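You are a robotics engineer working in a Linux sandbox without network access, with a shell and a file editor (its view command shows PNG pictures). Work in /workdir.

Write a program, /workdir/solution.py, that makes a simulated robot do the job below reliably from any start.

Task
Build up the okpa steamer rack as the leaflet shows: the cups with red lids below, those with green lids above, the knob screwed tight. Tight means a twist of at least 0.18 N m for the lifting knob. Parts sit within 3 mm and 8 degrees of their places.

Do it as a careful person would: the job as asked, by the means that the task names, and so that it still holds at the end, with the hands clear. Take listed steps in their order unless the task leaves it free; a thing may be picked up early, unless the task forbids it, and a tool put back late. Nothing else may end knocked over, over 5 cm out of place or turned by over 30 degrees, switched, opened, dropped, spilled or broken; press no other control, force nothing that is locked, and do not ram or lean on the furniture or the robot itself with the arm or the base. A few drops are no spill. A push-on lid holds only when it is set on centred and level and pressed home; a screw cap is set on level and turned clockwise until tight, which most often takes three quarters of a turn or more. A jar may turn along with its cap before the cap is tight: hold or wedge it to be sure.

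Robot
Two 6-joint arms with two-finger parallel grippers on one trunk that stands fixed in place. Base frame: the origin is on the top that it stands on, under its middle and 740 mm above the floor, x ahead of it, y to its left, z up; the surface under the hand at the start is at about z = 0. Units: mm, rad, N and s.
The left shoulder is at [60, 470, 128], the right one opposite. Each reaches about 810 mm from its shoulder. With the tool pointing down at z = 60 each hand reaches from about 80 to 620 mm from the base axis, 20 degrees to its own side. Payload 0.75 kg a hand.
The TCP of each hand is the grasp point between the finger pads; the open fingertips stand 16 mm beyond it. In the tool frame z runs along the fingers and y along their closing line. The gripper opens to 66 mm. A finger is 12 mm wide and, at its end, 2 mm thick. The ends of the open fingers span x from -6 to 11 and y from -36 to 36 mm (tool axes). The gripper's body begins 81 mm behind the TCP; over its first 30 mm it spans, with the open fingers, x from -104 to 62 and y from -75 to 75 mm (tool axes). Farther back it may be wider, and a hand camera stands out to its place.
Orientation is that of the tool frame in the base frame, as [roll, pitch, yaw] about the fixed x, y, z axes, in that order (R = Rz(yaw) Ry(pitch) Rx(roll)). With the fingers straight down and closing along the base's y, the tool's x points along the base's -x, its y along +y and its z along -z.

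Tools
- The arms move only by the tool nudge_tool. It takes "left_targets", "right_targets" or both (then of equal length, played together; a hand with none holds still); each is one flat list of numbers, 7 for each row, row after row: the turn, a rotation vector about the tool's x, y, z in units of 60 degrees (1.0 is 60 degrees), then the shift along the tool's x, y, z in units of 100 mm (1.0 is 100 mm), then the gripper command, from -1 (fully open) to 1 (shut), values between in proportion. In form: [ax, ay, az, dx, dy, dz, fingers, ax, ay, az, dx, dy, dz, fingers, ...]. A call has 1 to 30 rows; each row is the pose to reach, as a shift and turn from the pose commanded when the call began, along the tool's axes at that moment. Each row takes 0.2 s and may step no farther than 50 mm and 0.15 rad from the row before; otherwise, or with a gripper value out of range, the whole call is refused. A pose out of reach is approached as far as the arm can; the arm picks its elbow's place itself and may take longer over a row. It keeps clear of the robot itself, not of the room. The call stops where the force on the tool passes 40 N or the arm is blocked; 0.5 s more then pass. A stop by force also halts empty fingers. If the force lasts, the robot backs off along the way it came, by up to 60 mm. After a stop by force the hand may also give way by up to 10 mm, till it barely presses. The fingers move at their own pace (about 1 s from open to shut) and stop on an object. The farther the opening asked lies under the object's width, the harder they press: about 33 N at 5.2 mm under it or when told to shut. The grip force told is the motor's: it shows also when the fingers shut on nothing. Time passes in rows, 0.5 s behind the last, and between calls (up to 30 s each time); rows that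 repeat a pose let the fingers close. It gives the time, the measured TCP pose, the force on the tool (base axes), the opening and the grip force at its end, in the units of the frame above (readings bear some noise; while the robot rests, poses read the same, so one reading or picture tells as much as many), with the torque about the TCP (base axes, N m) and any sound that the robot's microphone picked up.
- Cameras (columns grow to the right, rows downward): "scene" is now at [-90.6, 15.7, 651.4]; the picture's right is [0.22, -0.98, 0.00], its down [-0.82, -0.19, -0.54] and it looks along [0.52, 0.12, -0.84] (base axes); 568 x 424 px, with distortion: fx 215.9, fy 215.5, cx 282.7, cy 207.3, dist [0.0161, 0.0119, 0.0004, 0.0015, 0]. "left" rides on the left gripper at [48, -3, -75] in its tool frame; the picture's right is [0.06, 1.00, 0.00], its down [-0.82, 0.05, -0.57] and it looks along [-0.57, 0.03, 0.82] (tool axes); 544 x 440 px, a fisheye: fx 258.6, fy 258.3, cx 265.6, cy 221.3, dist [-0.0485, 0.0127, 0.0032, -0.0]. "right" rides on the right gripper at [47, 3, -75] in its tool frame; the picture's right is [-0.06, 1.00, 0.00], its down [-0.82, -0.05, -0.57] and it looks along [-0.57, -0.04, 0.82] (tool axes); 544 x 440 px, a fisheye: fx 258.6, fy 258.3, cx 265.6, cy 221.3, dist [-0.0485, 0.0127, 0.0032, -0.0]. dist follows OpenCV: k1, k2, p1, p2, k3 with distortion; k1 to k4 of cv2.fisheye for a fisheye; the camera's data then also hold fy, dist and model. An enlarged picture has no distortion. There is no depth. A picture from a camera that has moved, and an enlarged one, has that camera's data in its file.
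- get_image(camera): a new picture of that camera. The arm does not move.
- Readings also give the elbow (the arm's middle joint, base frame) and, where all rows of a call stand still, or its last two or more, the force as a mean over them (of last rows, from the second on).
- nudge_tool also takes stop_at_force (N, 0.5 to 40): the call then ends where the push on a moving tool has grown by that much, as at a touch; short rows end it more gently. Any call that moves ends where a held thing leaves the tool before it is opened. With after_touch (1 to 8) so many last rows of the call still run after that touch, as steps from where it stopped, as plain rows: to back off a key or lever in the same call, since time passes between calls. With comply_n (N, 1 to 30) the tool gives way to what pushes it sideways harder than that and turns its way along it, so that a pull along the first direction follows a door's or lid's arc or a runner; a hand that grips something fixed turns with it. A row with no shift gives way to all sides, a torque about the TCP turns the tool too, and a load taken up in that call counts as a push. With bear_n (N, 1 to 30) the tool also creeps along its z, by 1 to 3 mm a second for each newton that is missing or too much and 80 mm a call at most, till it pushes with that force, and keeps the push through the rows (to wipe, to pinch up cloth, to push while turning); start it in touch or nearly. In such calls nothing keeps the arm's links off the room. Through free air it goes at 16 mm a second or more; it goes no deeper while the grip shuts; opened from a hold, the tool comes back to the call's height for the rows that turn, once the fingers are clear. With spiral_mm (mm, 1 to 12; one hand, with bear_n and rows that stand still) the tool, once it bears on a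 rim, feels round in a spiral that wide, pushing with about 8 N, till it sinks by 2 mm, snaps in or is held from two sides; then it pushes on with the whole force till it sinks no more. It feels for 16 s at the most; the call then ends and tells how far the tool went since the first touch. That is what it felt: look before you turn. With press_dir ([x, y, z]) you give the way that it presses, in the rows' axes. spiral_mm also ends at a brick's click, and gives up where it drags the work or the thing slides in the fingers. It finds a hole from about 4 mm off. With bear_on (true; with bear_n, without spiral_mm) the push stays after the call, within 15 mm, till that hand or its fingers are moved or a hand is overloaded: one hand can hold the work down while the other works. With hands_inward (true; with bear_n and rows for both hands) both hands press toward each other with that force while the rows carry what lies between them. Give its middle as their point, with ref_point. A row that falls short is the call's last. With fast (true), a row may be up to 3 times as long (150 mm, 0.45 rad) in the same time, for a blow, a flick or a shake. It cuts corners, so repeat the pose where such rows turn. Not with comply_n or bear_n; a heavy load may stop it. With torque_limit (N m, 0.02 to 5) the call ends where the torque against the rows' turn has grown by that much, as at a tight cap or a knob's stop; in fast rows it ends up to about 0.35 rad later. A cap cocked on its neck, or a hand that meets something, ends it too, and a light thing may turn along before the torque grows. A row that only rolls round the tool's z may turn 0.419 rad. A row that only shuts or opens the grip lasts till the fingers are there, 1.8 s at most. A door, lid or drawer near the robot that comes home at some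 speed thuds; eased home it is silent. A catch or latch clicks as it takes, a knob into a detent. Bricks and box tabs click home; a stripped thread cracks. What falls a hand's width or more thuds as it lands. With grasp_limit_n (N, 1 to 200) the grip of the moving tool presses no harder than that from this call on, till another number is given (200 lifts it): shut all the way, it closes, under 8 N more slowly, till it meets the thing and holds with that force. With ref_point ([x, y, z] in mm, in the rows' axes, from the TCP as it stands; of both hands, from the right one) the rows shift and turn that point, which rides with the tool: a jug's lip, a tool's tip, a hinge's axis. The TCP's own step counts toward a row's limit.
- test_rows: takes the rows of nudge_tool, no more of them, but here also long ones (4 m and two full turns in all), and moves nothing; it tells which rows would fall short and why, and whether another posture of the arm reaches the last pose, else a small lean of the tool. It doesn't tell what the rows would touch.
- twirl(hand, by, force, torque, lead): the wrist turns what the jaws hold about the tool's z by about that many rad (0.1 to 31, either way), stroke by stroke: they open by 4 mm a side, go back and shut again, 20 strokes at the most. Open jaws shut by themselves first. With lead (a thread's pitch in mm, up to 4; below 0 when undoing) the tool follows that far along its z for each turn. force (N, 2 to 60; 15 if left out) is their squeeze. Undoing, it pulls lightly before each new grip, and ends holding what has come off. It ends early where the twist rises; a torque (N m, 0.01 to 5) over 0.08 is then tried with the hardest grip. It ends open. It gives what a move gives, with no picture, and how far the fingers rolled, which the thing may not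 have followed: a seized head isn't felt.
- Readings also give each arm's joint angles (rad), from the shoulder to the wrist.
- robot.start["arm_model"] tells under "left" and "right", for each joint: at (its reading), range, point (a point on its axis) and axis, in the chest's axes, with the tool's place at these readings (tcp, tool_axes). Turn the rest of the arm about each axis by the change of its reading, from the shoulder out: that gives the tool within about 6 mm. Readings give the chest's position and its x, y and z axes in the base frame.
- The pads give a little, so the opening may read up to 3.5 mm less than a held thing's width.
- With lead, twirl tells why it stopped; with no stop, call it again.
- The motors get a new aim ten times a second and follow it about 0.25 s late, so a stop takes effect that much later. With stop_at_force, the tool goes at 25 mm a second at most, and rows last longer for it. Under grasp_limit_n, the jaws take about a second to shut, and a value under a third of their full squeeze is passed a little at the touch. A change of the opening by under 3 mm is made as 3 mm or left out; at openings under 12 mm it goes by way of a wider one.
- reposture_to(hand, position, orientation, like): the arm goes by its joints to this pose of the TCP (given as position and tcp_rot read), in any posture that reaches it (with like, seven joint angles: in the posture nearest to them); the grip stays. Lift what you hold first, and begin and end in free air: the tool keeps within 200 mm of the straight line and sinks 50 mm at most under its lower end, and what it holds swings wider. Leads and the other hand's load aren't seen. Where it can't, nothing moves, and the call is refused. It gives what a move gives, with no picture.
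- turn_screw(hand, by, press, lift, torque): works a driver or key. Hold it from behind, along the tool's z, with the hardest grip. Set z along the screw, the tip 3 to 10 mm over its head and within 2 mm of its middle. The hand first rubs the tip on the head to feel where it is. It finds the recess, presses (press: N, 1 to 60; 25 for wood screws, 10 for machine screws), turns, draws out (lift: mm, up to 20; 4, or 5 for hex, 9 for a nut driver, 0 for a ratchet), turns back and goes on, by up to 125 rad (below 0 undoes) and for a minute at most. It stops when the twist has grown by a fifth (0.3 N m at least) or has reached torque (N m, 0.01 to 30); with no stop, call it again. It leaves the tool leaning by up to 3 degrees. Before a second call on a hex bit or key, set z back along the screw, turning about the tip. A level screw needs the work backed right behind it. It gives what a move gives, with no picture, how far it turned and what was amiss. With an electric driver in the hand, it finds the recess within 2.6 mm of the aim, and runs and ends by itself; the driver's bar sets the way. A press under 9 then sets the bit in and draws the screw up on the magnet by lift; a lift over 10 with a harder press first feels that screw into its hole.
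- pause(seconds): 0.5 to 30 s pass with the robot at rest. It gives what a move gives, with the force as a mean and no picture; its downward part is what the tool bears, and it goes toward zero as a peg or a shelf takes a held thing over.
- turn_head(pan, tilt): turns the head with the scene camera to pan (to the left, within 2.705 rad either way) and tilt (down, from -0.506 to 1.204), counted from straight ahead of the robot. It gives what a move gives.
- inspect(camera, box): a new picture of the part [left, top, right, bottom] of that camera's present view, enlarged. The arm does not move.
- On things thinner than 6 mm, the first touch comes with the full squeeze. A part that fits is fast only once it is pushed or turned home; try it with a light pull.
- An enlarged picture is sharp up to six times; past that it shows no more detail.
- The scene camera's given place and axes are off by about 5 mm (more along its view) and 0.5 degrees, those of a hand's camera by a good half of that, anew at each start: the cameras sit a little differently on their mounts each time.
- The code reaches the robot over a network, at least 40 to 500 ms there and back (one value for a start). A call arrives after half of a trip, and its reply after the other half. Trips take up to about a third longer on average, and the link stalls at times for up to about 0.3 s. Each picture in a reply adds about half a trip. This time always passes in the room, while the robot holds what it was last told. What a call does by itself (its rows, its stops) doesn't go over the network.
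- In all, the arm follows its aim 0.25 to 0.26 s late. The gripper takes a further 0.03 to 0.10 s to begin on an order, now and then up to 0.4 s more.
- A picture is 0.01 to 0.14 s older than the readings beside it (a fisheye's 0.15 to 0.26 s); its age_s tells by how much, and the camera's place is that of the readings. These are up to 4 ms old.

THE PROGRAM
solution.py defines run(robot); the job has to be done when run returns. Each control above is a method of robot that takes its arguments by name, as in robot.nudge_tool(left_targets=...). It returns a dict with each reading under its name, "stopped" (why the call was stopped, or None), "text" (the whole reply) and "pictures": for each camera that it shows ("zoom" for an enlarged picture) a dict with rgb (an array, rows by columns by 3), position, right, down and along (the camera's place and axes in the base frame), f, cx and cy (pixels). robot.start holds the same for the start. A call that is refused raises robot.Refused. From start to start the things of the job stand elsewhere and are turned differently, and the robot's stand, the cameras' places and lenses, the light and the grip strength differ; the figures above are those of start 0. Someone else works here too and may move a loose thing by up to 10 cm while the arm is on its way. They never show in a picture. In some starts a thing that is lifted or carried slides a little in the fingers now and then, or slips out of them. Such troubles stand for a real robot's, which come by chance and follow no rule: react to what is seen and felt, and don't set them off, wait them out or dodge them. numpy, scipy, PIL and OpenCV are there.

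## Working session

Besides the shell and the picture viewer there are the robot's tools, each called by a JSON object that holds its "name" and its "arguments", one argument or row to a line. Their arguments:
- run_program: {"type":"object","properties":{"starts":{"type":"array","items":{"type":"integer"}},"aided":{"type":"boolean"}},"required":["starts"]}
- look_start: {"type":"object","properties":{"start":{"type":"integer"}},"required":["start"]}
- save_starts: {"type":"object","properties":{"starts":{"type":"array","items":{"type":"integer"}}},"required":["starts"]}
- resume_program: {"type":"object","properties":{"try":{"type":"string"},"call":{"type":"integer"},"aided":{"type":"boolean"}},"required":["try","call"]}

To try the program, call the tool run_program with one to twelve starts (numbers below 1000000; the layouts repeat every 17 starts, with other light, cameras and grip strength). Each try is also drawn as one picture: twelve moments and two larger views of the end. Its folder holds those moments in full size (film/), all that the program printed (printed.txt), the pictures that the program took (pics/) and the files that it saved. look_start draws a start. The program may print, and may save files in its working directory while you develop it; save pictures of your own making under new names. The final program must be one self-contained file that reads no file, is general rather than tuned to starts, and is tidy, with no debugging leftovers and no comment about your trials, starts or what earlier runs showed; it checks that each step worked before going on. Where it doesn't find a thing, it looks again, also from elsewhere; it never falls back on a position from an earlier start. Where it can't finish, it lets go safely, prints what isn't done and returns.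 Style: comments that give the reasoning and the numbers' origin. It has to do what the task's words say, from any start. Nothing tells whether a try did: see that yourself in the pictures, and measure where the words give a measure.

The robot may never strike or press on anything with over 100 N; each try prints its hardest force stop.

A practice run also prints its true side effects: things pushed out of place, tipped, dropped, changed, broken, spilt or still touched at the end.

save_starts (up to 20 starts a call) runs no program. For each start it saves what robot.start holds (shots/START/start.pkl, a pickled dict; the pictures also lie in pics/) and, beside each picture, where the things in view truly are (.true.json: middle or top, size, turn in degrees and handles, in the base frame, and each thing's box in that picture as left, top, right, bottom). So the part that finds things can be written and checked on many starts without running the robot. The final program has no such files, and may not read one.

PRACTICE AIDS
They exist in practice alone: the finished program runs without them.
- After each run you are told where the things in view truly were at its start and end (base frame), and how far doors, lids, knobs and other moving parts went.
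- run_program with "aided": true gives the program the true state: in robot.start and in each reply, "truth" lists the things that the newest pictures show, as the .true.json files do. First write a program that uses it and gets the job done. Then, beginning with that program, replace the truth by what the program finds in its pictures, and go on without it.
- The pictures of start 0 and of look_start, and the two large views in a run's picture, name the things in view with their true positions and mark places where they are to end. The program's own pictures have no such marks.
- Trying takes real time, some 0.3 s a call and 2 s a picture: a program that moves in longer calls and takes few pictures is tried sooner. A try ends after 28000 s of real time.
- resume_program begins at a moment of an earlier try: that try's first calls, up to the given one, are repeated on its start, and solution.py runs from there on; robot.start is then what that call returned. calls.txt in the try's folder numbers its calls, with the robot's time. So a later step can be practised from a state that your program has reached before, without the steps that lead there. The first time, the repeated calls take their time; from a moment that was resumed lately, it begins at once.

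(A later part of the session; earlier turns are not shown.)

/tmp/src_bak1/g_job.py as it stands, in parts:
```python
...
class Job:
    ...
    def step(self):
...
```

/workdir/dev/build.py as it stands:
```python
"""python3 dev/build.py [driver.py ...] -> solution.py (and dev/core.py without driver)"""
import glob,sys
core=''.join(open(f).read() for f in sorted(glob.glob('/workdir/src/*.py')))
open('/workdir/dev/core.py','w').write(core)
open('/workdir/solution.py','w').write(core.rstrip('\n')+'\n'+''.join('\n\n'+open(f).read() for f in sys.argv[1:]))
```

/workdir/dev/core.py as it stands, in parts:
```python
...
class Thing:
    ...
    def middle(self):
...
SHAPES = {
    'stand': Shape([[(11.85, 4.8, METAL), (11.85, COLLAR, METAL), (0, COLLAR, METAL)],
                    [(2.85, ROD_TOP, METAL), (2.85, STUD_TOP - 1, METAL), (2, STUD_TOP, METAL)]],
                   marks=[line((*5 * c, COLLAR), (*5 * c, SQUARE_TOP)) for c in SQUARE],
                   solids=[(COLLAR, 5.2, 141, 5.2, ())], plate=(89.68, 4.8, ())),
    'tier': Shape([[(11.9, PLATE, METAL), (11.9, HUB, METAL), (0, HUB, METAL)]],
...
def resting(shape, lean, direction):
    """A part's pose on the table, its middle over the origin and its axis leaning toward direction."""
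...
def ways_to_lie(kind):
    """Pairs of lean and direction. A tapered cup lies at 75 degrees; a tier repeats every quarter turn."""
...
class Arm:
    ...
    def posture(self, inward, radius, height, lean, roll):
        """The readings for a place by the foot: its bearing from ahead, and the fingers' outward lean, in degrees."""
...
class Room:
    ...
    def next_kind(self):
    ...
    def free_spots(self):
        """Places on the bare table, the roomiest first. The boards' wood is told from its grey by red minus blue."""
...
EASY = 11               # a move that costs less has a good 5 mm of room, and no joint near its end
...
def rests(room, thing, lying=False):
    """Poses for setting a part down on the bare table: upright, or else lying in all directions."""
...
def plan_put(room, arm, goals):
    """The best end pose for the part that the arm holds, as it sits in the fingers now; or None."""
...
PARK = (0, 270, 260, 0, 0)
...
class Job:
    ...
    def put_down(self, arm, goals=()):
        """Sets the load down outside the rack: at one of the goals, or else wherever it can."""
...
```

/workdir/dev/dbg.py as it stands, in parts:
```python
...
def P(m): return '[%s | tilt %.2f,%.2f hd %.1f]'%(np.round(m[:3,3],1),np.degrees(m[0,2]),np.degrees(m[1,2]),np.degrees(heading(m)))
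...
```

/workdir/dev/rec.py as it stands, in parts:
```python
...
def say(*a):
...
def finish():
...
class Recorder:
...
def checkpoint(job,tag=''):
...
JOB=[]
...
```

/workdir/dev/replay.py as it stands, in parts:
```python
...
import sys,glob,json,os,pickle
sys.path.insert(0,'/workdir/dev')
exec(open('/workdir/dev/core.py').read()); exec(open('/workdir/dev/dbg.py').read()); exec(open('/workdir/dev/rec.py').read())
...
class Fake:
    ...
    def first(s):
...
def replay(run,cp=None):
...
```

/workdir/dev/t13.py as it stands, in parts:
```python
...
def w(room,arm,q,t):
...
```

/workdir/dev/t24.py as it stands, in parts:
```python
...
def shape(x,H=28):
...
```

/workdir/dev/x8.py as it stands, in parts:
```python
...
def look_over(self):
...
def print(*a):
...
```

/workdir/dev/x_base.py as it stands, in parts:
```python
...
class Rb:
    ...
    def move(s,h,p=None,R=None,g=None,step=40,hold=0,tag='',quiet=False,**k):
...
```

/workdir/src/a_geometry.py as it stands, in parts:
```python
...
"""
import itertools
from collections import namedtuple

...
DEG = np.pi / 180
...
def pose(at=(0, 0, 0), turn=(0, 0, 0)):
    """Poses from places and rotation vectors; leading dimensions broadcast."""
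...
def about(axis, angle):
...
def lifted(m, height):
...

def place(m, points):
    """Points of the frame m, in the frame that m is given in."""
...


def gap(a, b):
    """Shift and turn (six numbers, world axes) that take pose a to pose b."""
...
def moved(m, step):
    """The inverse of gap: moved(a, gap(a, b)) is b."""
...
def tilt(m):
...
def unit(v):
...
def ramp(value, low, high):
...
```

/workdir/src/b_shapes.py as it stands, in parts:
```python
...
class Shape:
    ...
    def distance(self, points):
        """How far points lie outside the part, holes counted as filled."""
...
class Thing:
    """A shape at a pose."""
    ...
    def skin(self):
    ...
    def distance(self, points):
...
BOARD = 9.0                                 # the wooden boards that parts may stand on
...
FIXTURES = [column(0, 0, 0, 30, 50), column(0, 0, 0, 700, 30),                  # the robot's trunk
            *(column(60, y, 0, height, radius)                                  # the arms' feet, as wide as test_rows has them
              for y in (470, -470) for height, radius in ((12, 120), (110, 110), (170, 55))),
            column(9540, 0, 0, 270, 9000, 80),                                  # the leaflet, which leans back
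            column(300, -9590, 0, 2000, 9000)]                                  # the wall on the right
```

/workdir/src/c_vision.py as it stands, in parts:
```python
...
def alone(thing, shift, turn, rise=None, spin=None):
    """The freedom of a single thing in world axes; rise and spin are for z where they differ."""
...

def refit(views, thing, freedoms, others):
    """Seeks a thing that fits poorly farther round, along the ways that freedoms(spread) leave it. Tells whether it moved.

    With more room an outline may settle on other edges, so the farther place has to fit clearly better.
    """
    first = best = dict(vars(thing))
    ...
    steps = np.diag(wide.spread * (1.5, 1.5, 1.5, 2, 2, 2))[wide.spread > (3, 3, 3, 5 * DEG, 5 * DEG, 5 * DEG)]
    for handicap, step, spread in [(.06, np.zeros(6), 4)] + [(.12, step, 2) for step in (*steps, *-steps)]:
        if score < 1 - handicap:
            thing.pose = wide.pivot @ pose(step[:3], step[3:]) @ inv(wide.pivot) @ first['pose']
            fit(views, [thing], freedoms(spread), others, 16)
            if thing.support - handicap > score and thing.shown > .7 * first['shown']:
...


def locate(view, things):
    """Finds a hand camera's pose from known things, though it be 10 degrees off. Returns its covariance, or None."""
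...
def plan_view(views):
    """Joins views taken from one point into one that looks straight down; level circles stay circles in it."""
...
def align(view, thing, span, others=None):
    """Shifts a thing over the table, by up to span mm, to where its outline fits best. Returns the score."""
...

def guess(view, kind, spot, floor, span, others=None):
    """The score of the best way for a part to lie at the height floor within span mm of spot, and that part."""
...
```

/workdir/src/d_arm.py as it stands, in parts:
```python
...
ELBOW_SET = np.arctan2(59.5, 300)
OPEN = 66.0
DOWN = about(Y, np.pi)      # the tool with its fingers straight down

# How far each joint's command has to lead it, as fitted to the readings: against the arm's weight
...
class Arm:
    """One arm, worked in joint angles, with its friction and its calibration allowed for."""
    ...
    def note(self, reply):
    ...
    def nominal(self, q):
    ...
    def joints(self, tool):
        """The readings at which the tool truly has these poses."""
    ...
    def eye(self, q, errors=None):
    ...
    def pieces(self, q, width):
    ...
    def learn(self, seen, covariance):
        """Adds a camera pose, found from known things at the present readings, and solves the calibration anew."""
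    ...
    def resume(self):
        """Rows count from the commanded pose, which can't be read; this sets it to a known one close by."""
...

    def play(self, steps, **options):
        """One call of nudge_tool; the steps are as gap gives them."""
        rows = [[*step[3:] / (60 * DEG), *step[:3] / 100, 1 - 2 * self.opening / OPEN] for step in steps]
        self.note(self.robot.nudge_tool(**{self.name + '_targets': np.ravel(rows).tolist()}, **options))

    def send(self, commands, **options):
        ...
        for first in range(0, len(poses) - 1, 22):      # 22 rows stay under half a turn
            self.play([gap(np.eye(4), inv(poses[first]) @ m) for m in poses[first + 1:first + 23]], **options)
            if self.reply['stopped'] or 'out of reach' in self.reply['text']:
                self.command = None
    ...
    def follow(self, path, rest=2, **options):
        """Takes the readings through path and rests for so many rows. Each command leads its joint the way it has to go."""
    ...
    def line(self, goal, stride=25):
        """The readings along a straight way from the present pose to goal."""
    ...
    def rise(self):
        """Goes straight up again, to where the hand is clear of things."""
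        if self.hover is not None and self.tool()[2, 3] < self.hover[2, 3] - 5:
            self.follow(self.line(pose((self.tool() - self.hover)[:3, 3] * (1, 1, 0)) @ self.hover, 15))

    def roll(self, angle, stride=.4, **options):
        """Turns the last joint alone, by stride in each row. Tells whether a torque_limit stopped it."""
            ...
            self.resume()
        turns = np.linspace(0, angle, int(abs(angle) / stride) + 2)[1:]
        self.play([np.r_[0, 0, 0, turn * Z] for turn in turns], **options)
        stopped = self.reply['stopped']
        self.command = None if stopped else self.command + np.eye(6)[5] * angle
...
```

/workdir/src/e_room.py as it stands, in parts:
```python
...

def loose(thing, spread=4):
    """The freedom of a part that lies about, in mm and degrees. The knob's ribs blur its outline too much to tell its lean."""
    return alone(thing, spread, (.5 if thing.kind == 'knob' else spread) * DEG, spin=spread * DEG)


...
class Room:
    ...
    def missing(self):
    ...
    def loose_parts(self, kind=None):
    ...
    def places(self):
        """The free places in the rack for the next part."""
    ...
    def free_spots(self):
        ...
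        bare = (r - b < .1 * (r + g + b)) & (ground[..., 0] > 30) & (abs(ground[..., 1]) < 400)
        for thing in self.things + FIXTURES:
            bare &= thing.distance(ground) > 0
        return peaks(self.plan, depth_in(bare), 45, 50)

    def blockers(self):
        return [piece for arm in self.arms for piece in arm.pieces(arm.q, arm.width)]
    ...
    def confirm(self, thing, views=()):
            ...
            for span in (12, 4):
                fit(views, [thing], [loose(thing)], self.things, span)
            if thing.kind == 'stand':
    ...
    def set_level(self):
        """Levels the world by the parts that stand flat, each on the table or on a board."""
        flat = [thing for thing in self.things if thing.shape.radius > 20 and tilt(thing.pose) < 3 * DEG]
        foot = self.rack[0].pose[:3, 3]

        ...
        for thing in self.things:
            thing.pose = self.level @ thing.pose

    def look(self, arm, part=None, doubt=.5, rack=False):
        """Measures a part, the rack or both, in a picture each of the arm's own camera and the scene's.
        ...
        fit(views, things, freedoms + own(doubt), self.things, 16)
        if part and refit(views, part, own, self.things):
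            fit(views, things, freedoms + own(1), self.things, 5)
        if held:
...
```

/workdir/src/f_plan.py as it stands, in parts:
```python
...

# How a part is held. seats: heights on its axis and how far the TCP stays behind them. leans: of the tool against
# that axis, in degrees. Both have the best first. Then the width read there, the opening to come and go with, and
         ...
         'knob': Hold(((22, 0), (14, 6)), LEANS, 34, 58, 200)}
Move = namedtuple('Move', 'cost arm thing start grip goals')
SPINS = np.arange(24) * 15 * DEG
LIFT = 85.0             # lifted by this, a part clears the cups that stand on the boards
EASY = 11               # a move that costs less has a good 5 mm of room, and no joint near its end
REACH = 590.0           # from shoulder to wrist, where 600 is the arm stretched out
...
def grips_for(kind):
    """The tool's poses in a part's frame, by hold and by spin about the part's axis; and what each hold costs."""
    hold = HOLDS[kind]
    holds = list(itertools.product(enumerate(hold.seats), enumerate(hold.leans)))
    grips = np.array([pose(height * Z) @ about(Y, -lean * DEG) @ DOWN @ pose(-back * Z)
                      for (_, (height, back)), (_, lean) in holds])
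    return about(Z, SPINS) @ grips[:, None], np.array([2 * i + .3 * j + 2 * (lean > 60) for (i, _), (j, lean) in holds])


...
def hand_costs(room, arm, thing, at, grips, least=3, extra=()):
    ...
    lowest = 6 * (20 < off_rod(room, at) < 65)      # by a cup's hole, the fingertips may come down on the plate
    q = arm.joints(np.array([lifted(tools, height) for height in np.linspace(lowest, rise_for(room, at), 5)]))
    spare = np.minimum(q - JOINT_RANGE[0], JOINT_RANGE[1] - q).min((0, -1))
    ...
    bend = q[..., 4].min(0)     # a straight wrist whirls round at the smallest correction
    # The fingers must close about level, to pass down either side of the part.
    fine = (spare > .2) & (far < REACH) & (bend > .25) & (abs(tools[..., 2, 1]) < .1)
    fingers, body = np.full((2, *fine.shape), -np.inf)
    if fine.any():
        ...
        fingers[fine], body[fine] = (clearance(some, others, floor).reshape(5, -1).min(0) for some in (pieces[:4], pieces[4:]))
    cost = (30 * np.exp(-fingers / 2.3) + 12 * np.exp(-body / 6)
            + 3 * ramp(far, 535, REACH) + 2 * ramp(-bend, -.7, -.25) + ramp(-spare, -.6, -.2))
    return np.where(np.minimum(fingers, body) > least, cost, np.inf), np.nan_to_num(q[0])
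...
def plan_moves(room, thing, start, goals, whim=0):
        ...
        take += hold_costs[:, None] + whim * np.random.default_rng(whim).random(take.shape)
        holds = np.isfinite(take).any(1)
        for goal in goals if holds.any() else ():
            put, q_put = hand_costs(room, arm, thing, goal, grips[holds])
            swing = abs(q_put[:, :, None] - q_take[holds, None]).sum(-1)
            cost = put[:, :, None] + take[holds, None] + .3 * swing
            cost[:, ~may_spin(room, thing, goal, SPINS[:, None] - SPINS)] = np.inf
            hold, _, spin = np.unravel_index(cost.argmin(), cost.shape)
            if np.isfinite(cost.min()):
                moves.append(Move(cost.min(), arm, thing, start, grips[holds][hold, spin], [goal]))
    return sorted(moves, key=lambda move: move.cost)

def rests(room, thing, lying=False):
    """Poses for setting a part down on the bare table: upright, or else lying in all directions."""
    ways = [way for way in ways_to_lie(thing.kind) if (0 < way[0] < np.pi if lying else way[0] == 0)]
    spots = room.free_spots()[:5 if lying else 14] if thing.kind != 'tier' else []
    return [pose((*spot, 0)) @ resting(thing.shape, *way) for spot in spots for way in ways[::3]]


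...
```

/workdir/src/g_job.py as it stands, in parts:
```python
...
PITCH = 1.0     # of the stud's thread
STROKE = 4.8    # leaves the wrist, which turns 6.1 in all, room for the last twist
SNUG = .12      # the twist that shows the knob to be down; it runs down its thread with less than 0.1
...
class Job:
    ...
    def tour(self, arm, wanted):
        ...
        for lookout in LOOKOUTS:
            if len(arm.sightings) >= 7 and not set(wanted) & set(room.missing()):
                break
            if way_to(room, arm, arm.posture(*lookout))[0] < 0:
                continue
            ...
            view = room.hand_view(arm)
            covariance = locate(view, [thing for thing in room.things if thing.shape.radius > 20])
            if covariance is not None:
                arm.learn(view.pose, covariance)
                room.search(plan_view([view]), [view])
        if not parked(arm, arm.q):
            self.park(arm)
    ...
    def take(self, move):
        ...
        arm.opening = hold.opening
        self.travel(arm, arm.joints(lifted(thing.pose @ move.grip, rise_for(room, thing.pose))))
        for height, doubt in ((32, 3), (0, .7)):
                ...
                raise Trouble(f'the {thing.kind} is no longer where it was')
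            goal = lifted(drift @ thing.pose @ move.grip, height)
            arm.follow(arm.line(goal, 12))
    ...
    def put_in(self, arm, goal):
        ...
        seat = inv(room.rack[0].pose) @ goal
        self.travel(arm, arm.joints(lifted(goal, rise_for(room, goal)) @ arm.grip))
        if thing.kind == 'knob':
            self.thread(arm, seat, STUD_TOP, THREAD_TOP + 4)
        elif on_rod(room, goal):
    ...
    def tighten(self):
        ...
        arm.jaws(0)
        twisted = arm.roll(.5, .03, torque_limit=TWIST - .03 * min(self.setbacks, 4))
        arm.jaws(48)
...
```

```bash
cd /workdir && cp -r src /tmp/src_018 && python3 - <<'E'
def sub(f,a,b):
    s=open('src/'+f).read(); assert s.count(a)==1,(f,a,s.count(a)); open('src/'+f,'w').write(s.replace(a,b))
sub('a_geometry.py','import itertools\n','import functools\nimport itertools\n')
sub('a_geometry.py','''def place(m, points):''','''def backed(tool, height):
    """As lifted; but fingers that close on a slant come and go square to it, or one would hit the part."""
    closing = tool[..., :3, 1]
    up = Z - closing * np.where(abs(closing[..., 2:]) > .15, closing[..., 2:], 0)
    return pose(height * up / np.maximum(up[..., 2:], .1)) @ tool


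def place(m, points):''')
sub('b_shapes.py','((12, 120), (110, 110), (170, 55))','((87, 114), (170, 58))')
sub('c_vision.py','''def refit(views, thing, freedoms, others):
    """Seeks a thing that fits poorly farther round, along the ways that freedoms(spread) leave it. Tells whether it moved.

    With more room an outline may settle on other edges, so the farther place has to fit clearly better.
    """''','''def refit(views, thing, freedoms, others, guesses=()):
    """Seeks a thing that fits poorly at the guessed poses, and farther round along the ways that freedoms(spread) leave it.

    With more room an outline may settle on other edges, so the farther place has to fit clearly better.
    Tells whether the thing was moved.
    """''')
sub('c_vision.py','''    for handicap, step, spread in [(.06, np.zeros(6), 4)] + [(.12, step, 2) for step in (*steps, *-steps)]:
        if score < 1 - handicap:
            thing.pose = wide.pivot @ pose(step[:3], step[3:]) @ inv(wide.pivot) @ first['pose']
''','''    around = [wide.pivot @ pose(step[:3], step[3:]) @ inv(wide.pivot) @ thing.pose for step in (*steps, *-steps)]
    for handicap, start, spread in [(.06, thing.pose, 4)] + [(.12, start, 2) for start in (*guesses, *around)]:
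        if score < 1 - handicap:
            thing.pose = start
''')
sub('c_vision.py','''def guess(view, kind,''','''def on_floor(view, thing, floor, others):
    """A part's pose if it rests at that height: within 20 mm of where it was, it is shifted to fit the view."""
    probe = Thing(thing.shape, lifted(thing.pose, floor - thing.skin[:, 2].min()))
    align(view, probe, 20, [other for other in others if other is not thing])
    return probe.pose


def guess(view, kind,''')
sub('d_arm.py','''    def play(self, steps, **options):
        """One call of nudge_tool; the steps are as gap gives them."""
        rows = [[*step[3:] / (60 * DEG), *step[:3] / 100, 1 - 2 * self.opening / OPEN] for step in steps]
        self.note(self.robot.nudge_tool(**{self.name + '_targets': np.ravel(rows).tolist()}, **options))
''','''    def targets(self, poses):
        """The rows through these poses, of which the first is the commanded one."""
        steps = [gap(np.eye(4), inv(poses[0]) @ m) for m in poses[1:]]
        rows = [[*step[3:] / (60 * DEG), *step[:3] / 100, 1 - 2 * self.opening / OPEN] for step in steps]
        return {self.name + '_targets': np.ravel(rows).tolist()}

    def play(self, poses, **options):
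        self.note(self.robot.nudge_tool(**self.targets(poses), **options))

    def may_reach(self, tool):
        """Whether the robot, which keeps clear of its foot by a measure of its own, lets the tool come down to this pose."""
        inward = (self.foot - tool)[:3, 3] * (1, 1, 0)
        if norm(inward) > 250:
            return True
        if self.command is None:
            self.resume()
        tool = pose(5 * unit(inward)) @ tool        # to spare, for the corrections on the way
        down = self.joints(np.array([backed(tool, height) for height in (LIFT, LIFT / 2, -3)]))
        path = np.vstack([np.linspace(self.command, down[0], 12), down[1:]])
        return 'fall short' not in self.robot.test_rows(**self.targets(self.nominal(path)))['text']
''')
sub('d_arm.py','''            self.play([gap(np.eye(4), inv(poses[first]) @ m) for m in poses[first + 1:first + 23]], **options)
''','''            self.play(poses[first:first + 23], **options)
''')
sub('d_arm.py','''        turns = np.linspace(0, angle, int(abs(angle) / stride) + 2)[1:]
        self.play([np.r_[0, 0, 0, turn * Z] for turn in turns], **options)
''','''        self.play(about(Z, np.linspace(0, angle, int(abs(angle) / stride) + 2)), **options)
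''')
sub('d_arm.py','''        if self.hover is not None and self.tool()[2, 3] < self.hover[2, 3] - 5:
            self.follow(self.line(pose((self.tool() - self.hover)[:3, 3] * (1, 1, 0)) @ self.hover, 15))
''','''        off = np.zeros(3) if self.hover is None else (self.tool() - self.hover)[:3, 3]
        if off[2] < -5:
            self.follow(self.line(backed(pose(off) @ self.hover, -off[2]), 15))
''')
sub('d_arm.py','OPEN = 66.0\n','OPEN = 66.0\nLIFT = 85.0                 # lifted by this, a part clears the cups that stand on the boards\n')
sub('f_plan.py','LIFT = 85.0             # lifted by this, a part clears the cups that stand on the boards\n','')
sub('e_room.py','''def loose(thing, spread=4):
    """The freedom of a part that lies about, in mm and degrees. The knob's ribs blur its outline too much to tell its lean."""
    return alone(thing, spread, (.5 if thing.kind == 'knob' else spread) * DEG, spin=spread * DEG)
''','''def wide(things):
    """The parts whose size in a picture tells how far off they are: all but the knob and the sleeve."""
    return [thing for thing in things if thing.shape.radius > 20]


def loose(thing, spread, rise=None):
    """The freedom of a part that lies about, in mm and degrees. The knob's ribs blur its outline too much to tell its lean."""
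    return alone(thing, spread, (.5 if thing.kind == 'knob' else spread) * DEG, rise, spread * DEG)


def distant(thing):
    """The freedom of a part that is seen from afar: a small one keeps its height."""
    return loose(thing, 4, None if wide([thing]) else .7)
''')
s=open('src/e_room.py').read(); s=s.replace('[loose(thing)]','[distant(thing)]'); open('src/e_room.py','w').write(s)
sub('e_room.py','''        flat = [thing for thing in self.things if thing.shape.radius > 20 and tilt(thing.pose) < 3 * DEG]
''','''        self.things = wide(self.things)     # the small ones are found anew, at their true height
        flat = [thing for thing in self.things if tilt(thing.pose) < 3 * DEG]
''')
sub('e_room.py','''            thing.pose = self.level @ thing.pose
''','''            thing.pose = self.level @ thing.pose
        self.survey()
''')
sub('e_room.py','''        if part and refit(views, part, own, self.things):
''','''        guesses = [] if held or rack else [on_floor(hand, part, floor, self.things) for floor in (0, BOARD)]
        if part and refit(views, part, own, self.things, guesses):
''')
sub('e_room.py','''        for thing in self.things + FIXTURES:
            bare &= thing.distance(ground) > 0
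''','''        for thing in self.things + FIXTURES:
            bare &= thing.distance(ground) > 0
        for arm in self.arms:       # the hand needs more room by an arm's foot than a part does
            bare &= norm((ground - arm.foot[:3, 3])[..., :2], axis=-1) > 150
''')
# planner
s=open('src/f_plan.py').read()
a=s.index('# How a part is held.'); b=s.index("Move = namedtuple")
s=s[:a]+'''# How a part is held: its seats, the width read there, the opening to come and go with, and the squeeze.
# A seat is a height on the part's axis, how far the TCP stays behind that, and the tool's leans against the axis
# in degrees; the best come first. The tier needs a lean, so that the rod passes the gripper's body.
# A lying part needs a steep one, so that it can be stood up; an upturned one is first laid on its side.
Hold = namedtuple('Hold', 'seats width opening force')
STEEP = (55, 65, 75, 90)
LEANS = (0, 15, -15, 30, -30, 45, -45, *STEEP)
UPTURNED = (125, 135)
CUP_HOLD = Hold([(47, 0, LEANS), (52, 0, LEANS), (47, 6, STEEP), (36, 6, UPTURNED)], 55.5, OPEN, 18)    # thin cups give
HOLDS = {'tier': Hold([(22, 0, (40, 45, 35, 50, 55))], 23.1, 46, 200),
         'red cup': CUP_HOLD,
         'green cup': CUP_HOLD,
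         'sleeve': Hold([(30, 0, LEANS), (22, 10, LEANS)], 25.3, 46, 200),
         'knob': Hold([(22, 0, LEANS), (14, 6, LEANS), (12, 6, UPTURNED)], 34, 58, 200)}
'''+s[b:]
open('src/f_plan.py','w').write(s)
sub('f_plan.py','''    hold = HOLDS[kind]
    holds = list(itertools.product(enumerate(hold.seats), enumerate(hold.leans)))
    grips = np.array([pose(height * Z) @ about(Y, -lean * DEG) @ DOWN @ pose(-back * Z)
                      for (_, (height, back)), (_, lean) in holds])
    return about(Z, SPINS) @ grips[:, None], np.array([2 * i + .3 * j + 2 * (lean > 60) for (i, _), (j, lean) in holds])
''','''    grips, costs = [], []
    for rank, (height, back, leans) in enumerate(HOLDS[kind].seats):
        grips += [pose(height * Z) @ about(Y, -lean * DEG) @ DOWN @ pose(-back * Z) for lean in leans]
        costs += [2 * rank + .3 * i + 2 * (lean > 60) for i, lean in enumerate(leans)]
    return about(Z, SPINS) @ np.array(grips)[:, None], np.array(costs)
''')
sub('f_plan.py','''np.array([lifted(tools, height) for height''','''np.array([backed(tools, height) for height''')
sub('f_plan.py','''    # The fingers must close about level, to pass down either side of the part.
    fine = (spare > .2) & (far < REACH) & (bend > .25) & (abs(tools[..., 2, 1]) < .1)
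''','''    slant = abs(tools[..., 2, 1])       # the fingers must close about level, to pass down either side of the part
    fine = (spare > .2) & (far < REACH) & (bend > .25) & (slant < .55) & (tools[..., 2, 2] < -.3)
''')
sub('f_plan.py','''    cost = (30 * np.exp(-fingers / 2.3) + 12 * np.exp(-body / 6)
''','''    cost = (30 * np.exp(-fingers / 2.3) + 12 * np.exp(-body / 6) + 4 * ramp(slant, .1, .55)
''')
sub('f_plan.py','''        holds = np.isfinite(take).any(1)
        for goal in goals if holds.any() else ():
            put, q_put = hand_costs(room, arm, thing, goal, grips[holds])
            swing = abs(q_put[:, :, None] - q_take[holds, None]).sum(-1)
            cost = put[:, :, None] + take[holds, None] + .3 * swing
            cost[:, ~may_spin(room, thing, goal, SPINS[:, None] - SPINS)] = np.inf
            hold, _, spin = np.unravel_index(cost.argmin(), cost.shape)
            if np.isfinite(cost.min()):
                moves.append(Move(cost.min(), arm, thing, start, grips[holds][hold, spin], [goal]))
''','''        holds = np.flatnonzero(np.isfinite(take).any(1))
        allowed = functools.cache(lambda hold, spin: arm.may_reach(start @ grips[hold, spin]))
        for goal in goals if len(holds) else ():
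            put, q_put = hand_costs(room, arm, thing, goal, grips[holds])
            swing = abs(q_put[:, :, None] - q_take[holds, None]).sum(-1)
            cost = put[:, :, None] + take[holds, None] + .3 * swing
            cost = np.where(may_spin(room, thing, goal, SPINS[:, None] - SPINS), cost, np.inf).min(1)
            for i, spin in sorted(np.argwhere(np.isfinite(cost)), key=lambda index: cost[tuple(index)]):
                if allowed(holds[i], spin):
                    moves.append(Move(cost[i, spin], arm, thing, start, grips[holds[i], spin], [goal]))
                    break
''')
# job
sub('g_job.py','STROKE = 4.8 ','STROKE = 4.6 ')
sub('g_job.py','arm.roll(.5, .03,','arm.roll(.7, .03,')
sub('g_job.py','''            if len(arm.sightings) >= 7 and not set(wanted) & set(room.missing()):
                break
''','''            calibrated = len(arm.sightings) >= 7
            if calibrated and not set(wanted) & set(room.missing()):
                break
''')
sub('g_job.py','''            covariance = locate(view, [thing for thing in room.things if thing.shape.radius > 20])
            if covariance is not None:
                arm.learn(view.pose, covariance)
                room.search(plan_view([view]), [view])
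''','''            if not calibrated:
                covariance = locate(view, wide(room.things))
                if covariance is None:
                    continue
                arm.learn(view.pose, covariance)
            room.search(plan_view([view]), [view])
''')
sub('g_job.py','arm.joints(lifted(thing.pose @ move.grip, rise_for(room, thing.pose)))','arm.joints(backed(thing.pose @ move.grip, rise_for(room, thing.pose)))')
sub('g_job.py','goal = lifted(drift @ thing.pose @ move.grip, height)','goal = backed(drift @ thing.pose @ move.grip, height)')
sub('g_job.py','''        self.travel(arm, arm.joints(lifted(goal, rise_for(room, goal)) @ arm.grip))
        room.look(arm, thing)
''','''        self.travel(arm, arm.joints(backed(goal @ arm.grip, rise_for(room, goal))))
        room.look(arm, thing)
''')
E
python3 dev/build.py; cat > /tmp/d1.py <<'E'
import sys; sys.path.insert(0,'/workdir/dev')
from replay import *
job,fake=replay('runs/018_start47',215); room=job.room
Arm.may_reach=lambda s,t:True
th=room.loose_parts('red cup')[0]; t0=time.time()
for mv in plan_moves(room,th,th.pose,room.places()): print(mv.cost,P(mv.start@mv.grip),(mv.start@mv.grip)[2,1],mv.grip[:3,3])
mv=plan_next(room,0); print(mv.cost,P(mv.start@mv.grip),(mv.start@mv.grip)[2,1],mv.grip[:3,3],[P(g) for g in mv.goals],time.time()-t0)
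arm=room.arms[0]; grips,hc=grips_for('red cup'); st=framings(th,th.pose)[0]
c,q=hand_costs(room,arm,th,st,grips)
for i,j in zip(*np.nonzero(np.isfinite(c))): print(i,j,'%.1f'%c[i,j],hc[i],[int(clearance([p],FIXTURES,-100)[0]) for p in arm.pieces(q[i,j][None],66)])
E
python3 /tmp/d1.py
```

```text
15.672343645779849 [[138.4 615.9  33.6] | tilt 14.49,-28.75 hd 0.9] 0.4851316593880378 [-4.26 -2.46 50.44]
15.672343645779849 [[138.4 615.9  33.6] | tilt 14.49,-28.75 hd 0.9] 0.4851316593880378 [-4.26 -2.46 50.44] ['[[387.2 205.   18.5] | tilt -0.39,-0.23 hd -13.7]'] 4.031779050827026
22 2 8.9 4.0 [11, 6, 30, 30, 30, 30, 30, 29, 30, 30]
23 2 7.8 6.3 [14, 11, 30, 30, 30, 30, 30, 30, 30, 30]
24 2 6.8 6.6 [14, 16, 30, 30, 30, 30, 30, 30, 30, 30]
25 1 3.9 6.9 [9, 5, 30, 30, 30, 30, 30, 28, 30, 30]
25 2 8.7 6.9 [14, 24, 30, 30, 30, 30, 30, 30, 30, 30]
26 0 6.9 8.0 [10, 5, 30, 30, 30, 30, 30, 7, 30, 30]
26 1 2.5 8.0 [16, 20, 30, 30, 30, 30, 30, 30, 30, 30]
27 0 3.8 8.3 [13, 10, 30, 30, 30, 30, 30, 12, 30, 30]
27 1 6.3 8.3 [16, 24, 30, 30, 30, 30, 30, 30, 30, 30]
```

```bash
cd /workdir && cat > dev/x12.py <<'E'
# sets up a test: lays the knob on its side, then turns it (and a cup) upside down
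def shove(job,thing,goals):
    room=job.room; mv=plan_moves(room,thing,thing.pose,goals)[0]
    job.take(mv); job.put_down(mv.arm,mv.goals); say('NOW',thing.kind,P(thing.pose),thing.support)
def run(robot):
    rec=Recorder(robot); job=_Job(rec); JOB.append(job); room=job.room
    try:
        job.look_over()
        for kind in ('knob','red cup'):
            thing=min(room.loose_parts(kind),key=lambda t:abs(t.middle[1]))
            shove(job,thing,rests(room,thing,True)); checkpoint(job,'s')
            shove(job,thing,[pose((*s,0))@resting(thing.shape,np.pi,0) for s in room.free_spots()[:6]]); checkpoint(job,'s')
    except Trouble as e: print('T',e)
    finally: finish()
E
python3 dev/build.py dev/dbg.py dev/rec.py dev/x8.py dev/x12.py
cat > dev/t30.py <<'E'
# offline planner test on jumbled layouts: t30.py from to
import sys; sys.path.insert(0,'/workdir/dev')
import t13
from t13 import *
Arm.may_reach=lambda s,t:True
def jumble(seed):
    rng=np.random.default_rng(seed); job=fake(seed%17); room=job.room
    def clear(t): return all(o.distance(t.skin).min()>2 and t.distance(o.skin).min()>2 for o in room.things if o is not t) and all(f.distance(t.skin).min()>2 for f in FIXTURES)
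    for t in room.things:
        old=t.pose; floor=t.skin[:,2].min(); lying=tilt(old)>1; mid=t.middle
        if t.kind=='tier' or t.kind=='stand': continue
        knock=rng.random()<.12; move=rng.random()<.15
        if not(lying or knock or move): continue
        for _ in range(30):
            a=rng.uniform(0,7); d=rng.uniform(30,100)*move+rng.uniform(0,30)*knock
            lean=(75*DEG if 'cup' in t.kind else np.pi/2)*(lying or knock)
            t.pose=pose((mid[0]+d*np.cos(a),mid[1]+d*np.sin(a),floor))@resting(t.shape,lean,rng.uniform(0,7))
            if clear(t) and t.middle[0]<520: break
        else: t.pose=old
    return job
def play(job):
    room=job.room; o=[]
    while room.next_kind() and len(o)<24:
        try: mv=plan_next(room,0)
        except Trouble as e:
            thing=room.loose_parts(room.next_kind())[0]; o.append('%s:NONE%s'%(thing.kind[0],P(thing.pose))); thing.pose=room.places()[0]; room.rack.append(thing); continue
        arm,grip,thing=mv.arm,mv.grip,mv.thing; kind=thing.kind; note=''; thing.pose=mv.start
        for a in room.arms:
            if a is not arm:
                note+=w(room,a,a.posture(*PARK),'!park'); a.q=a.posture(*PARK)
        arm.opening=HOLDS[kind].opening; q=arm.joints(backed(thing.pose@grip,LIFT))
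        note+=w(room,arm,q,'!to')
        arm.q=q; arm.load,arm.grip=thing,grip; goal=plan_put(room,arm,room.places()) if kind==room.next_kind() else None
        inrack=goal is not None
        if not inrack: goal=plan_put(room,arm,mv.goals); note+='>(%d,%d%s)'%(*goal[:2,3],'' if tilt(goal)<.1 else 'L')
        q=arm.joints(lifted(goal,rise_for(room,goal))@grip)
        note+=w(room,arm,q,'!put')
        arm.q=q; arm.load=None; thing.pose=goal
        if inrack: room.rack.append(thing)
        slant=abs((mv.start@grip)[2,1])>.15
        if note or mv.cost>EASY or slant: o.append('%s:%s%s/%.0f%s'%(kind[0],arm.name[0],'S'*int(slant),mv.cost,note))
        else: o.append('.')
    return ' '.join(o)
if __name__=='__main__':
    for s in range(int(sys.argv[1]),int(sys.argv[2])):
        t0=time.time(); print(s,play(jumble(s)),'%.0fs'%(time.time()-t0),flush=True)
E
(OMP_NUM_THREADS=1 nohup python3 dev/t30.py 0 34 > /tmp/t30a.txt 2>&1 &)
```

```text
(no output)
```

{"name": "run_program", "arguments": {
  "starts": [51],
  "aided": true
}}

```text
start 51: the program crashed; ended at 160 s after 92 calls; force stops 0; side effects: none; picture: runs/020_start51/film.png
truly, at the start (base frame, mm): steamer stand middle [339.0, 150.0, 80.0], turned 90.0 degrees; steamer tier middle [407.0, 474.0, 24.0], turned 85.0 degrees; red okpa cup middle [113.0, 291.0, 26.0], turned -158.0 degrees; red okpa cup middle [261.0, -224.0, 35.0], turned 100.0 degrees; red okpa cup middle [233.0, 519.0, 35.0], turned -72.0 degrees; red okpa cup middle [328.0, -68.0, 35.0], turned 79.0 degrees; steamer tier middle [425.0, -278.0, 24.0], turned -102.0 degrees; green okpa cup middle [238.0, -303.0, 35.0], turned 90.0 degrees; green okpa cup middle [204.0, 430.0, 35.0], turned 5.0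 degrees; green okpa cup middle [111.0, -67.0, 26.0], turned 134.0 degrees; green okpa cup middle [472.0, 312.0, 35.0], turned 75.0 degrees; spacer sleeve middle [473.0, 154.0, 20.0], turned 31.0 degrees; lifting knob middle [484.0, 75.0, 14.0], turned 10.0 degrees; right cup board middle [360.0, -200.0, 5.0], turned -90.0 degrees; steamer leaflet middle [640.0, 100.0, 133.0], turned -90.0 degrees; left cup board middle [360.0, 400.0, 5.0], turned -90.0 degrees
truly, at the end (base frame, mm): steamer stand middle [339.0, 150.0, 80.0], turned 90.0 degrees; steamer tier middle [407.0, 474.0, 24.0], turned 85.0 degrees; red okpa cup middle [113.0, 291.0, 26.0], turned -158.0 degrees; red okpa cup middle [261.0, -224.0, 35.0], turned 100.0 degrees; red okpa cup middle [233.0, 519.0, 35.0], turned -72.0 degrees; red okpa cup middle [328.0, -68.0, 35.0], turned 79.0 degrees; steamer tier middle [425.0, -278.0, 24.0], turned -102.0 degrees; green okpa cup middle [238.0, -303.0, 35.0], turned 90.0 degrees; green okpa cup middle [204.0, 430.0, 35.0], turned 5.0 degrees; green okpa cup middle [111.0, -67.0, 26.0], turned 134.0 degrees; green okpa cup middle [472.0, 312.0, 35.0], turned 75.0 degrees; spacer sleeve middle [473.0, 154.0, 20.0], turned 31.0 degrees; lifting knob middle [484.0, 75.0, 14.0], turned 10.0 degrees; left cup board middle [360.0, 400.0, 5.0], turned -90.0 degrees; yellow t-shirt middle [300.0, 694.0, 35.0], its own corners (two of the hem, then the upper outer ends) [[295.0, 613.0, 2.0], [277.0, 689.0, 1.0], [398.0, 710.0, 1.0], [227.0, 633.0, 3.0]], the middle of its top edge [353.0, 786.0, 2.0], 17% lying open; right cup board middle [360.0, -200.0, 5.0], turned -90.0 degrees
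Traceback (most recent call last):
  File "solution.py", line 1814, in run
    shove(job,thing,rests(room,thing,True)); checkpoint(job,'s')
    ~~~~~^^^^^^^^^^^^^^^^^^^^^^^^^^^^^^^^^^
  File "solution.py", line 1806, in shove
    room=job.room; mv=plan_moves(room,thing,thing.pose,goals)[0]
                      ~~~~~~~~~~~~~~~~~~~~~~~~~~~~~~~~~~~~~~~^^^
IndexError: list index out of range
```

```bash
cd /workdir && cat /tmp/t30a.txt; python3 - <<'E'
def sub(f,a,b):
    s=open('src/'+f).read(); assert s.count(a)==1,(f,a,s.count(a)); open('src/'+f,'w').write(s.replace(a,b))
sub('f_plan.py','UPTURNED = (125, 135)\n','')
sub('f_plan.py','(36, 6, UPTURNED)','(32, 10, (135, -120))')
sub('f_plan.py','(14, 6, LEANS), (12, 6, UPTURNED)','(14, 6, (*LEANS, 50)), (12, 6, (140, -130))')
E
python3 dev/build.py dev/dbg.py dev/rec.py dev/x8.py dev/x12.py; cat > /tmp/d6.py <<'E'
import sys; sys.path.insert(0,'/workdir/dev')
from t30 import *
job=fake(0); room=job.room
for kind in ('knob','red cup'):
    thing=min(room.loose_parts(kind),key=lambda t:abs(t.middle[1]))
    for goals in (lambda:rests(room,thing,True),lambda:[pose((*s,0))@resting(thing.shape,np.pi,0) for s in room.free_spots()[:6]]):
        mv=plan_moves(room,thing,thing.pose,goals())[0]; print(kind,mv.cost,P(mv.goals[0]),np.degrees(np.arccos(-mv.grip[2,2]))); thing.pose=mv.goals[0]
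print(play(job))
E
python3 /tmp/d6.py
```

```text
0 . . . . . . . . . . g:r/7>(162,-10L) g:lS/9 k:r/12 26s
1 . . . . . . . . . . . . 19s
2 . . . . . . . . . . . . 21s
3 s:l/16>(102,149) . . . . r:l/7>(98,214L) . . . . . g:r/4!put-2,3,10 g:rS/10>(107,61L)!put-7,-1,5 . . 33s
4 . . . . . . . . . . . . 19s
5 . . . . . . . . . . . . 17s
6 . . . . . . . . . . g:r/8>(99,-214L) g:r/6!to-10,-6,4 k:NONE[[499.5  -9.4  17.5] | tilt -35.28,45.15 hd 128.0] 30s
7 r:r/3>(137,-47) . . . . . . . . . . . . 26s
8 . . . . . s:l/11>(145,39L) . g:l/2>(131,53) . . . . . . 30s
9 . . . . . . . . . . . . 18s
10 . . . . . . . . . . . . 19s
11 . . . . . . . . . . . . 20s
12 . . . r:r/4!to-5,10,-5 . . . . . . g:r/1>(117,-194)!put-13,5,1 . . 21s
13 g:l/7>(401,213) g:l/0>(230,72) . . . . r:rS/10 . . . . . . . 31sTraceback (most recent call last):
  File "/tmp/d6.py", line 7, in <module>
    mv=plan_moves(room,thing,thing.pose,goals())[0]; print(kind,mv.cost,P(mv.goals[0]),np.degrees(np.arccos(-mv.grip[2,2]))); thing.pose=mv.goals[0]
       ~~~~~~~~~~~~~~~~~~~~~~~~~~~~~~~~~~~~~~~~~^^^
IndexError: list index out of range
```

```bash
cd /workdir && cat > /tmp/d7.py <<'E'
import sys; sys.path.insert(0,'/workdir/dev')
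from t30 import *
job=fake(0); room=job.room; arm=room.arms[0]; q=arm.posture(*PARK)
# floor clearance by lean, for upright / lying / upturned
for kind,seats in (('knob',[(14,6),(16,6),(18,8),(12,6),(10,8)]),('red cup',[(32,10),(47,0)])):
    sh=SHAPES[kind]
    for h,b in seats:
        for lean in (45,50,55,60,-120,-125,-130,130,135,140):
            o=[]
            for t in (0,75*DEG if 'cup' in kind else np.pi/2,np.pi):
                best=-99,-99
                for spin in (0,np.pi):
                    tool=resting(sh,t,0)@about(Z,spin)@pose(h*Z)@about(Y,-lean*DEG)@DOWN@pose(-b*Z)
                    ps=[Thing(p.shape,(tool@inv(arm.tool(q))@p.pose)[None]) for p in arm.pieces(q,58)]
                    c=(clearance(ps[:4],[],0)[0],clearance(ps[6:],[],0)[0])
                    if min(c)>min(best): best=c
                o.append('%3.0f/%3.0f'%best if min(best)>0 else '   -   ')
            if sum('/' in x for x in o)>1: print(kind,h,b,lean,o)
E
python3 /tmp/d7.py
```

```text
knob 14 6 45 ['  3/ 20', '  6/  1', '   -   ']
knob 14 6 50 ['  3/ 11', '  6/ 14', '   -   ']
knob 14 6 55 ['  3/  2', '  6/ 26', '   -   ']
knob 14 6 -125 ['   -   ', '  6/ 26', '  3/  2']
knob 14 6 -130 ['   -   ', '  6/ 14', '  3/ 11']
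knob 14 6 140 ['   -   ', '  6/ 14', '  2/ 10']
knob 16 6 45 ['  5/ 22', '  6/  1', '   -   ']
knob 16 6 50 ['  5/ 13', '  6/ 14', '   -   ']
knob 16 6 55 ['  5/  4', '  6/ 26', '   -   ']
knob 16 6 -125 ['   -   ', '  6/ 26', '  1/  0']
knob 16 6 -130 ['   -   ', '  6/ 14', '  1/  9']
knob 16 6 140 ['   -   ', '  6/ 14', '  0/  8']
knob 18 8 45 ['  8/ 25', '  8/  3', '   -   ']
knob 18 8 50 ['  8/ 16', '  7/ 15', '   -   ']
knob 18 8 55 ['  8/  7', '  7/ 28', '   -   ']
knob 18 8 -130 ['   -   ', '  7/ 15', '  0/  8']
knob 18 8 140 ['   -   ', '  8/ 16', '  0/  8']
knob 12 6 45 ['  1/ 18', '  6/  1', '   -   ']
knob 12 6 50 ['  1/  9', '  6/ 14', '   -   ']
knob 12 6 55 ['  1/  0', '  6/ 26', '   -   ']
knob 12 6 -125 ['   -   ', '  6/ 26', '  5/  4']
knob 12 6 -130 ['   -   ', '  6/ 14', '  5/ 13']
knob 12 6 140 ['   -   ', '  6/ 14', '  4/ 12']
knob 10 8 45 ['  0/ 17', '  8/  3', '   -   ']
knob 10 8 50 ['  0/  8', '  7/ 15', '   -   ']
knob 10 8 -125 ['   -   ', '  7/ 28', '  8/  7']
knob 10 8 -130 ['   -   ', '  7/ 15', '  8/ 16']
knob 10 8 135 ['   -   ', '  8/ 24', '  8/  3']
knob 10 8 140 ['   -   ', '  8/ 16', '  8/ 16']
red cup 32 10 45 [' 23/ 30', ' 19/ 30', '   -   ']
red cup 32 10 50 [' 23/ 30', ' 20/ 30', '   -   ']
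red cup 32 10 55 [' 23/ 22', ' 20/ 30', '   -   ']
red cup 32 10 60 [' 23/ 13', ' 20/ 30', '   -   ']
red cup 32 10 -120 ['   -   ', ' 19/ 14', ' 11/  1']
red cup 32 10 -125 ['   -   ', ' 19/  1', ' 11/ 10']
red cup 32 10 135 ['   -   ', ' 19/  9', ' 11/  6']
red cup 32 10 140 ['   -   ', ' 20/  0', ' 11/ 19']
red cup 47 0 45 [' 30/ 30', ' 15/ 30', '   -   ']
red cup 47 0 50 [' 30/ 30', ' 14/ 30', '   -   ']
red cup 47 0 55 [' 30/ 30', ' 14/ 30', '   -   ']
red cup 47 0 60 [' 30/ 23', ' 14/ 30', '   -   ']
```

```bash
cd /workdir && python3 - <<'E'
def sub(f,a,b):
    s=open('src/'+f).read(); assert s.count(a)==1,(f,a,s.count(a)); open('src/'+f,'w').write(s.replace(a,b))
sub('f_plan.py','(135, -120)','(135, -123)')
sub('f_plan.py','(14, 6, (*LEANS, 50)), (12, 6, (140, -130))','(18, 8, (*LEANS, 50)), (10, 8, (140, -130))')
sub('f_plan.py','''    ways = [way for way in ways_to_lie(thing.kind) if (0 < way[0] < np.pi if lying else way[0] == 0)]
    spots = room.free_spots()[:5 if lying else 14] if thing.kind != 'tier' else []
    return [pose((*spot, 0)) @ resting(thing.shape, *way) for spot in spots for way in ways[::3]]
''','''    ways = [(ways_to_lie(thing.kind)[-1][0], a) for a in SPINS[::3]] if lying else [(0, 0)]
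    spots = room.free_spots()[:5 if lying else 14] if thing.kind != 'tier' else []
    return [pose((*spot, 0)) @ resting(thing.shape, *way) for spot in spots for way in ways]
''')
E
python3 dev/build.py dev/dbg.py dev/rec.py dev/x8.py dev/x12.py;  python3 /tmp/d6.py
```

```text
knob 11.538644548140123 [[231.1 142.4  17.5] | tilt -40.51,-40.51 hd -135.0] 50.000000000000014Traceback (most recent call last):
  File "/tmp/d6.py", line 7, in <module>
    mv=plan_moves(room,thing,thing.pose,goals())[0]; print(kind,mv.cost,P(mv.goals[0]),np.degrees(np.arccos(-mv.grip[2,2]))); thing.pose=mv.goals[0]
       ~~~~~~~~~~~~~~~~~~~~~~~~~~~~~~~~~~~~~~~~~^^^
IndexError: list index out of range
```

```bash
cd /workdir && cat > dev/x12.py <<'E'
# sets up a test: lays the knob on its side, then turns it (and a cup) upside down
def shove(job,mv):
    job.take(mv); job.put_down(mv.arm,mv.goals); say('NOW',mv.thing.kind,P(mv.thing.pose),mv.thing.support); checkpoint(job,'s')
def upturned(room,thing): return [pose((*s,0))@resting(thing.shape,np.pi,0) for s in room.free_spots()[:8]]
def via(room,thing):
    for mv in plan_moves(room,thing,thing.pose,rests(room,thing,True)):
        if [m for m in plan_moves(room,thing,mv.goals[0],upturned(room,thing)) if m.cost<22]: return mv
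def run(robot):
    rec=Recorder(robot); job=_Job(rec); JOB.append(job); room=job.room
    try:
        job.look_over()
        for kind in ('knob','red cup'):
            thing=min(room.loose_parts(kind),key=lambda t:abs(t.middle[1]))
            shove(job,via(room,thing))
            shove(job,plan_moves(room,thing,thing.pose,upturned(room,thing))[0])
    except Trouble as e: print('T',e)
    finally: finish()
E
python3 dev/build.py dev/dbg.py dev/rec.py dev/x8.py dev/x12.py; cat > /tmp/d6.py <<'E'
import sys; sys.path.insert(0,'/workdir/dev')
from t30 import *
exec(open('/workdir/dev/x12.py').read())
job=fake(0); room=job.room
for kind in ('knob','red cup'):
    thing=min(room.loose_parts(kind),key=lambda t:abs(t.middle[1]))
    for f in (lambda:via(room,thing),lambda:plan_moves(room,thing,thing.pose,upturned(room,thing))[0]):
        mv=f(); print(kind,mv.cost,P(mv.goals[0]),np.degrees(np.arccos(-mv.grip[2,2]))); thing.pose=mv.goals[0]
print(play(job))
E
python3 /tmp/d6.py; tail -n +15 /tmp/t30a.txt
```

```text
knob 11.629011201002553 [[205.3  91.2  17.5] | tilt -57.30,0.00 hd 180.0] 50.000000000000014
knob 10.911320348291529 [[131.3 180.   28. ] | tilt 0.00,0.00 hd 180.0] 130.0
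red cup 2.092996479289902 [[163.7  72.6  19.3] | tilt 39.13,-39.13 hd -45.0] 29.99999999999998
red cup 16.898517992480055 [[275.   13.7  51.5] | tilt 0.00,0.00 hd 180.0] 123.00000000000001
. . . . r:r/16>(167,38L) r:l/8!put-0,0,2 . . . . . . k:l/10>(113,81L) .
14 . . . . . s:l/14>(151,29L) . . . . . . . 27s
15 . . . . r:l/1>(195,136) . . . . . . . k:NONE[[449.9 -49.8  17.5] | tilt 46.56,33.39 hd 35.6] 39s
16 . . . . . . . . . . . . 23s
```

```bash
cd /workdir && python3 - <<'E'
s=open('dev/x12.py').read()
s=s[:s.index('def run')]+'''_work=_Job.work
def work(job):
    room=job.room
    if any('stand' in x['name'] and norm(np.array(x['centre'][:2])-(339,150))<3 for x in job.robot.truth):
        try:
            job.look_over()
            for kind in ('knob','red cup'):
                thing=min(room.loose_parts(kind),key=lambda t:abs(t.middle[1]))
                shove(job,via(room,thing))
                shove(job,plan_moves(room,thing,thing.pose,upturned(room,thing))[0])
                room.things.remove(thing)
        except Trouble as e: print('T',e)
    _work(job)
_Job.work=work
'''
open('dev/x12.py','w').write(s)
E
python3 dev/build.py dev/dbg.py dev/rec.py dev/x8.py dev/x12.py; pkill -f t30.py
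```

```text
(no output)
```

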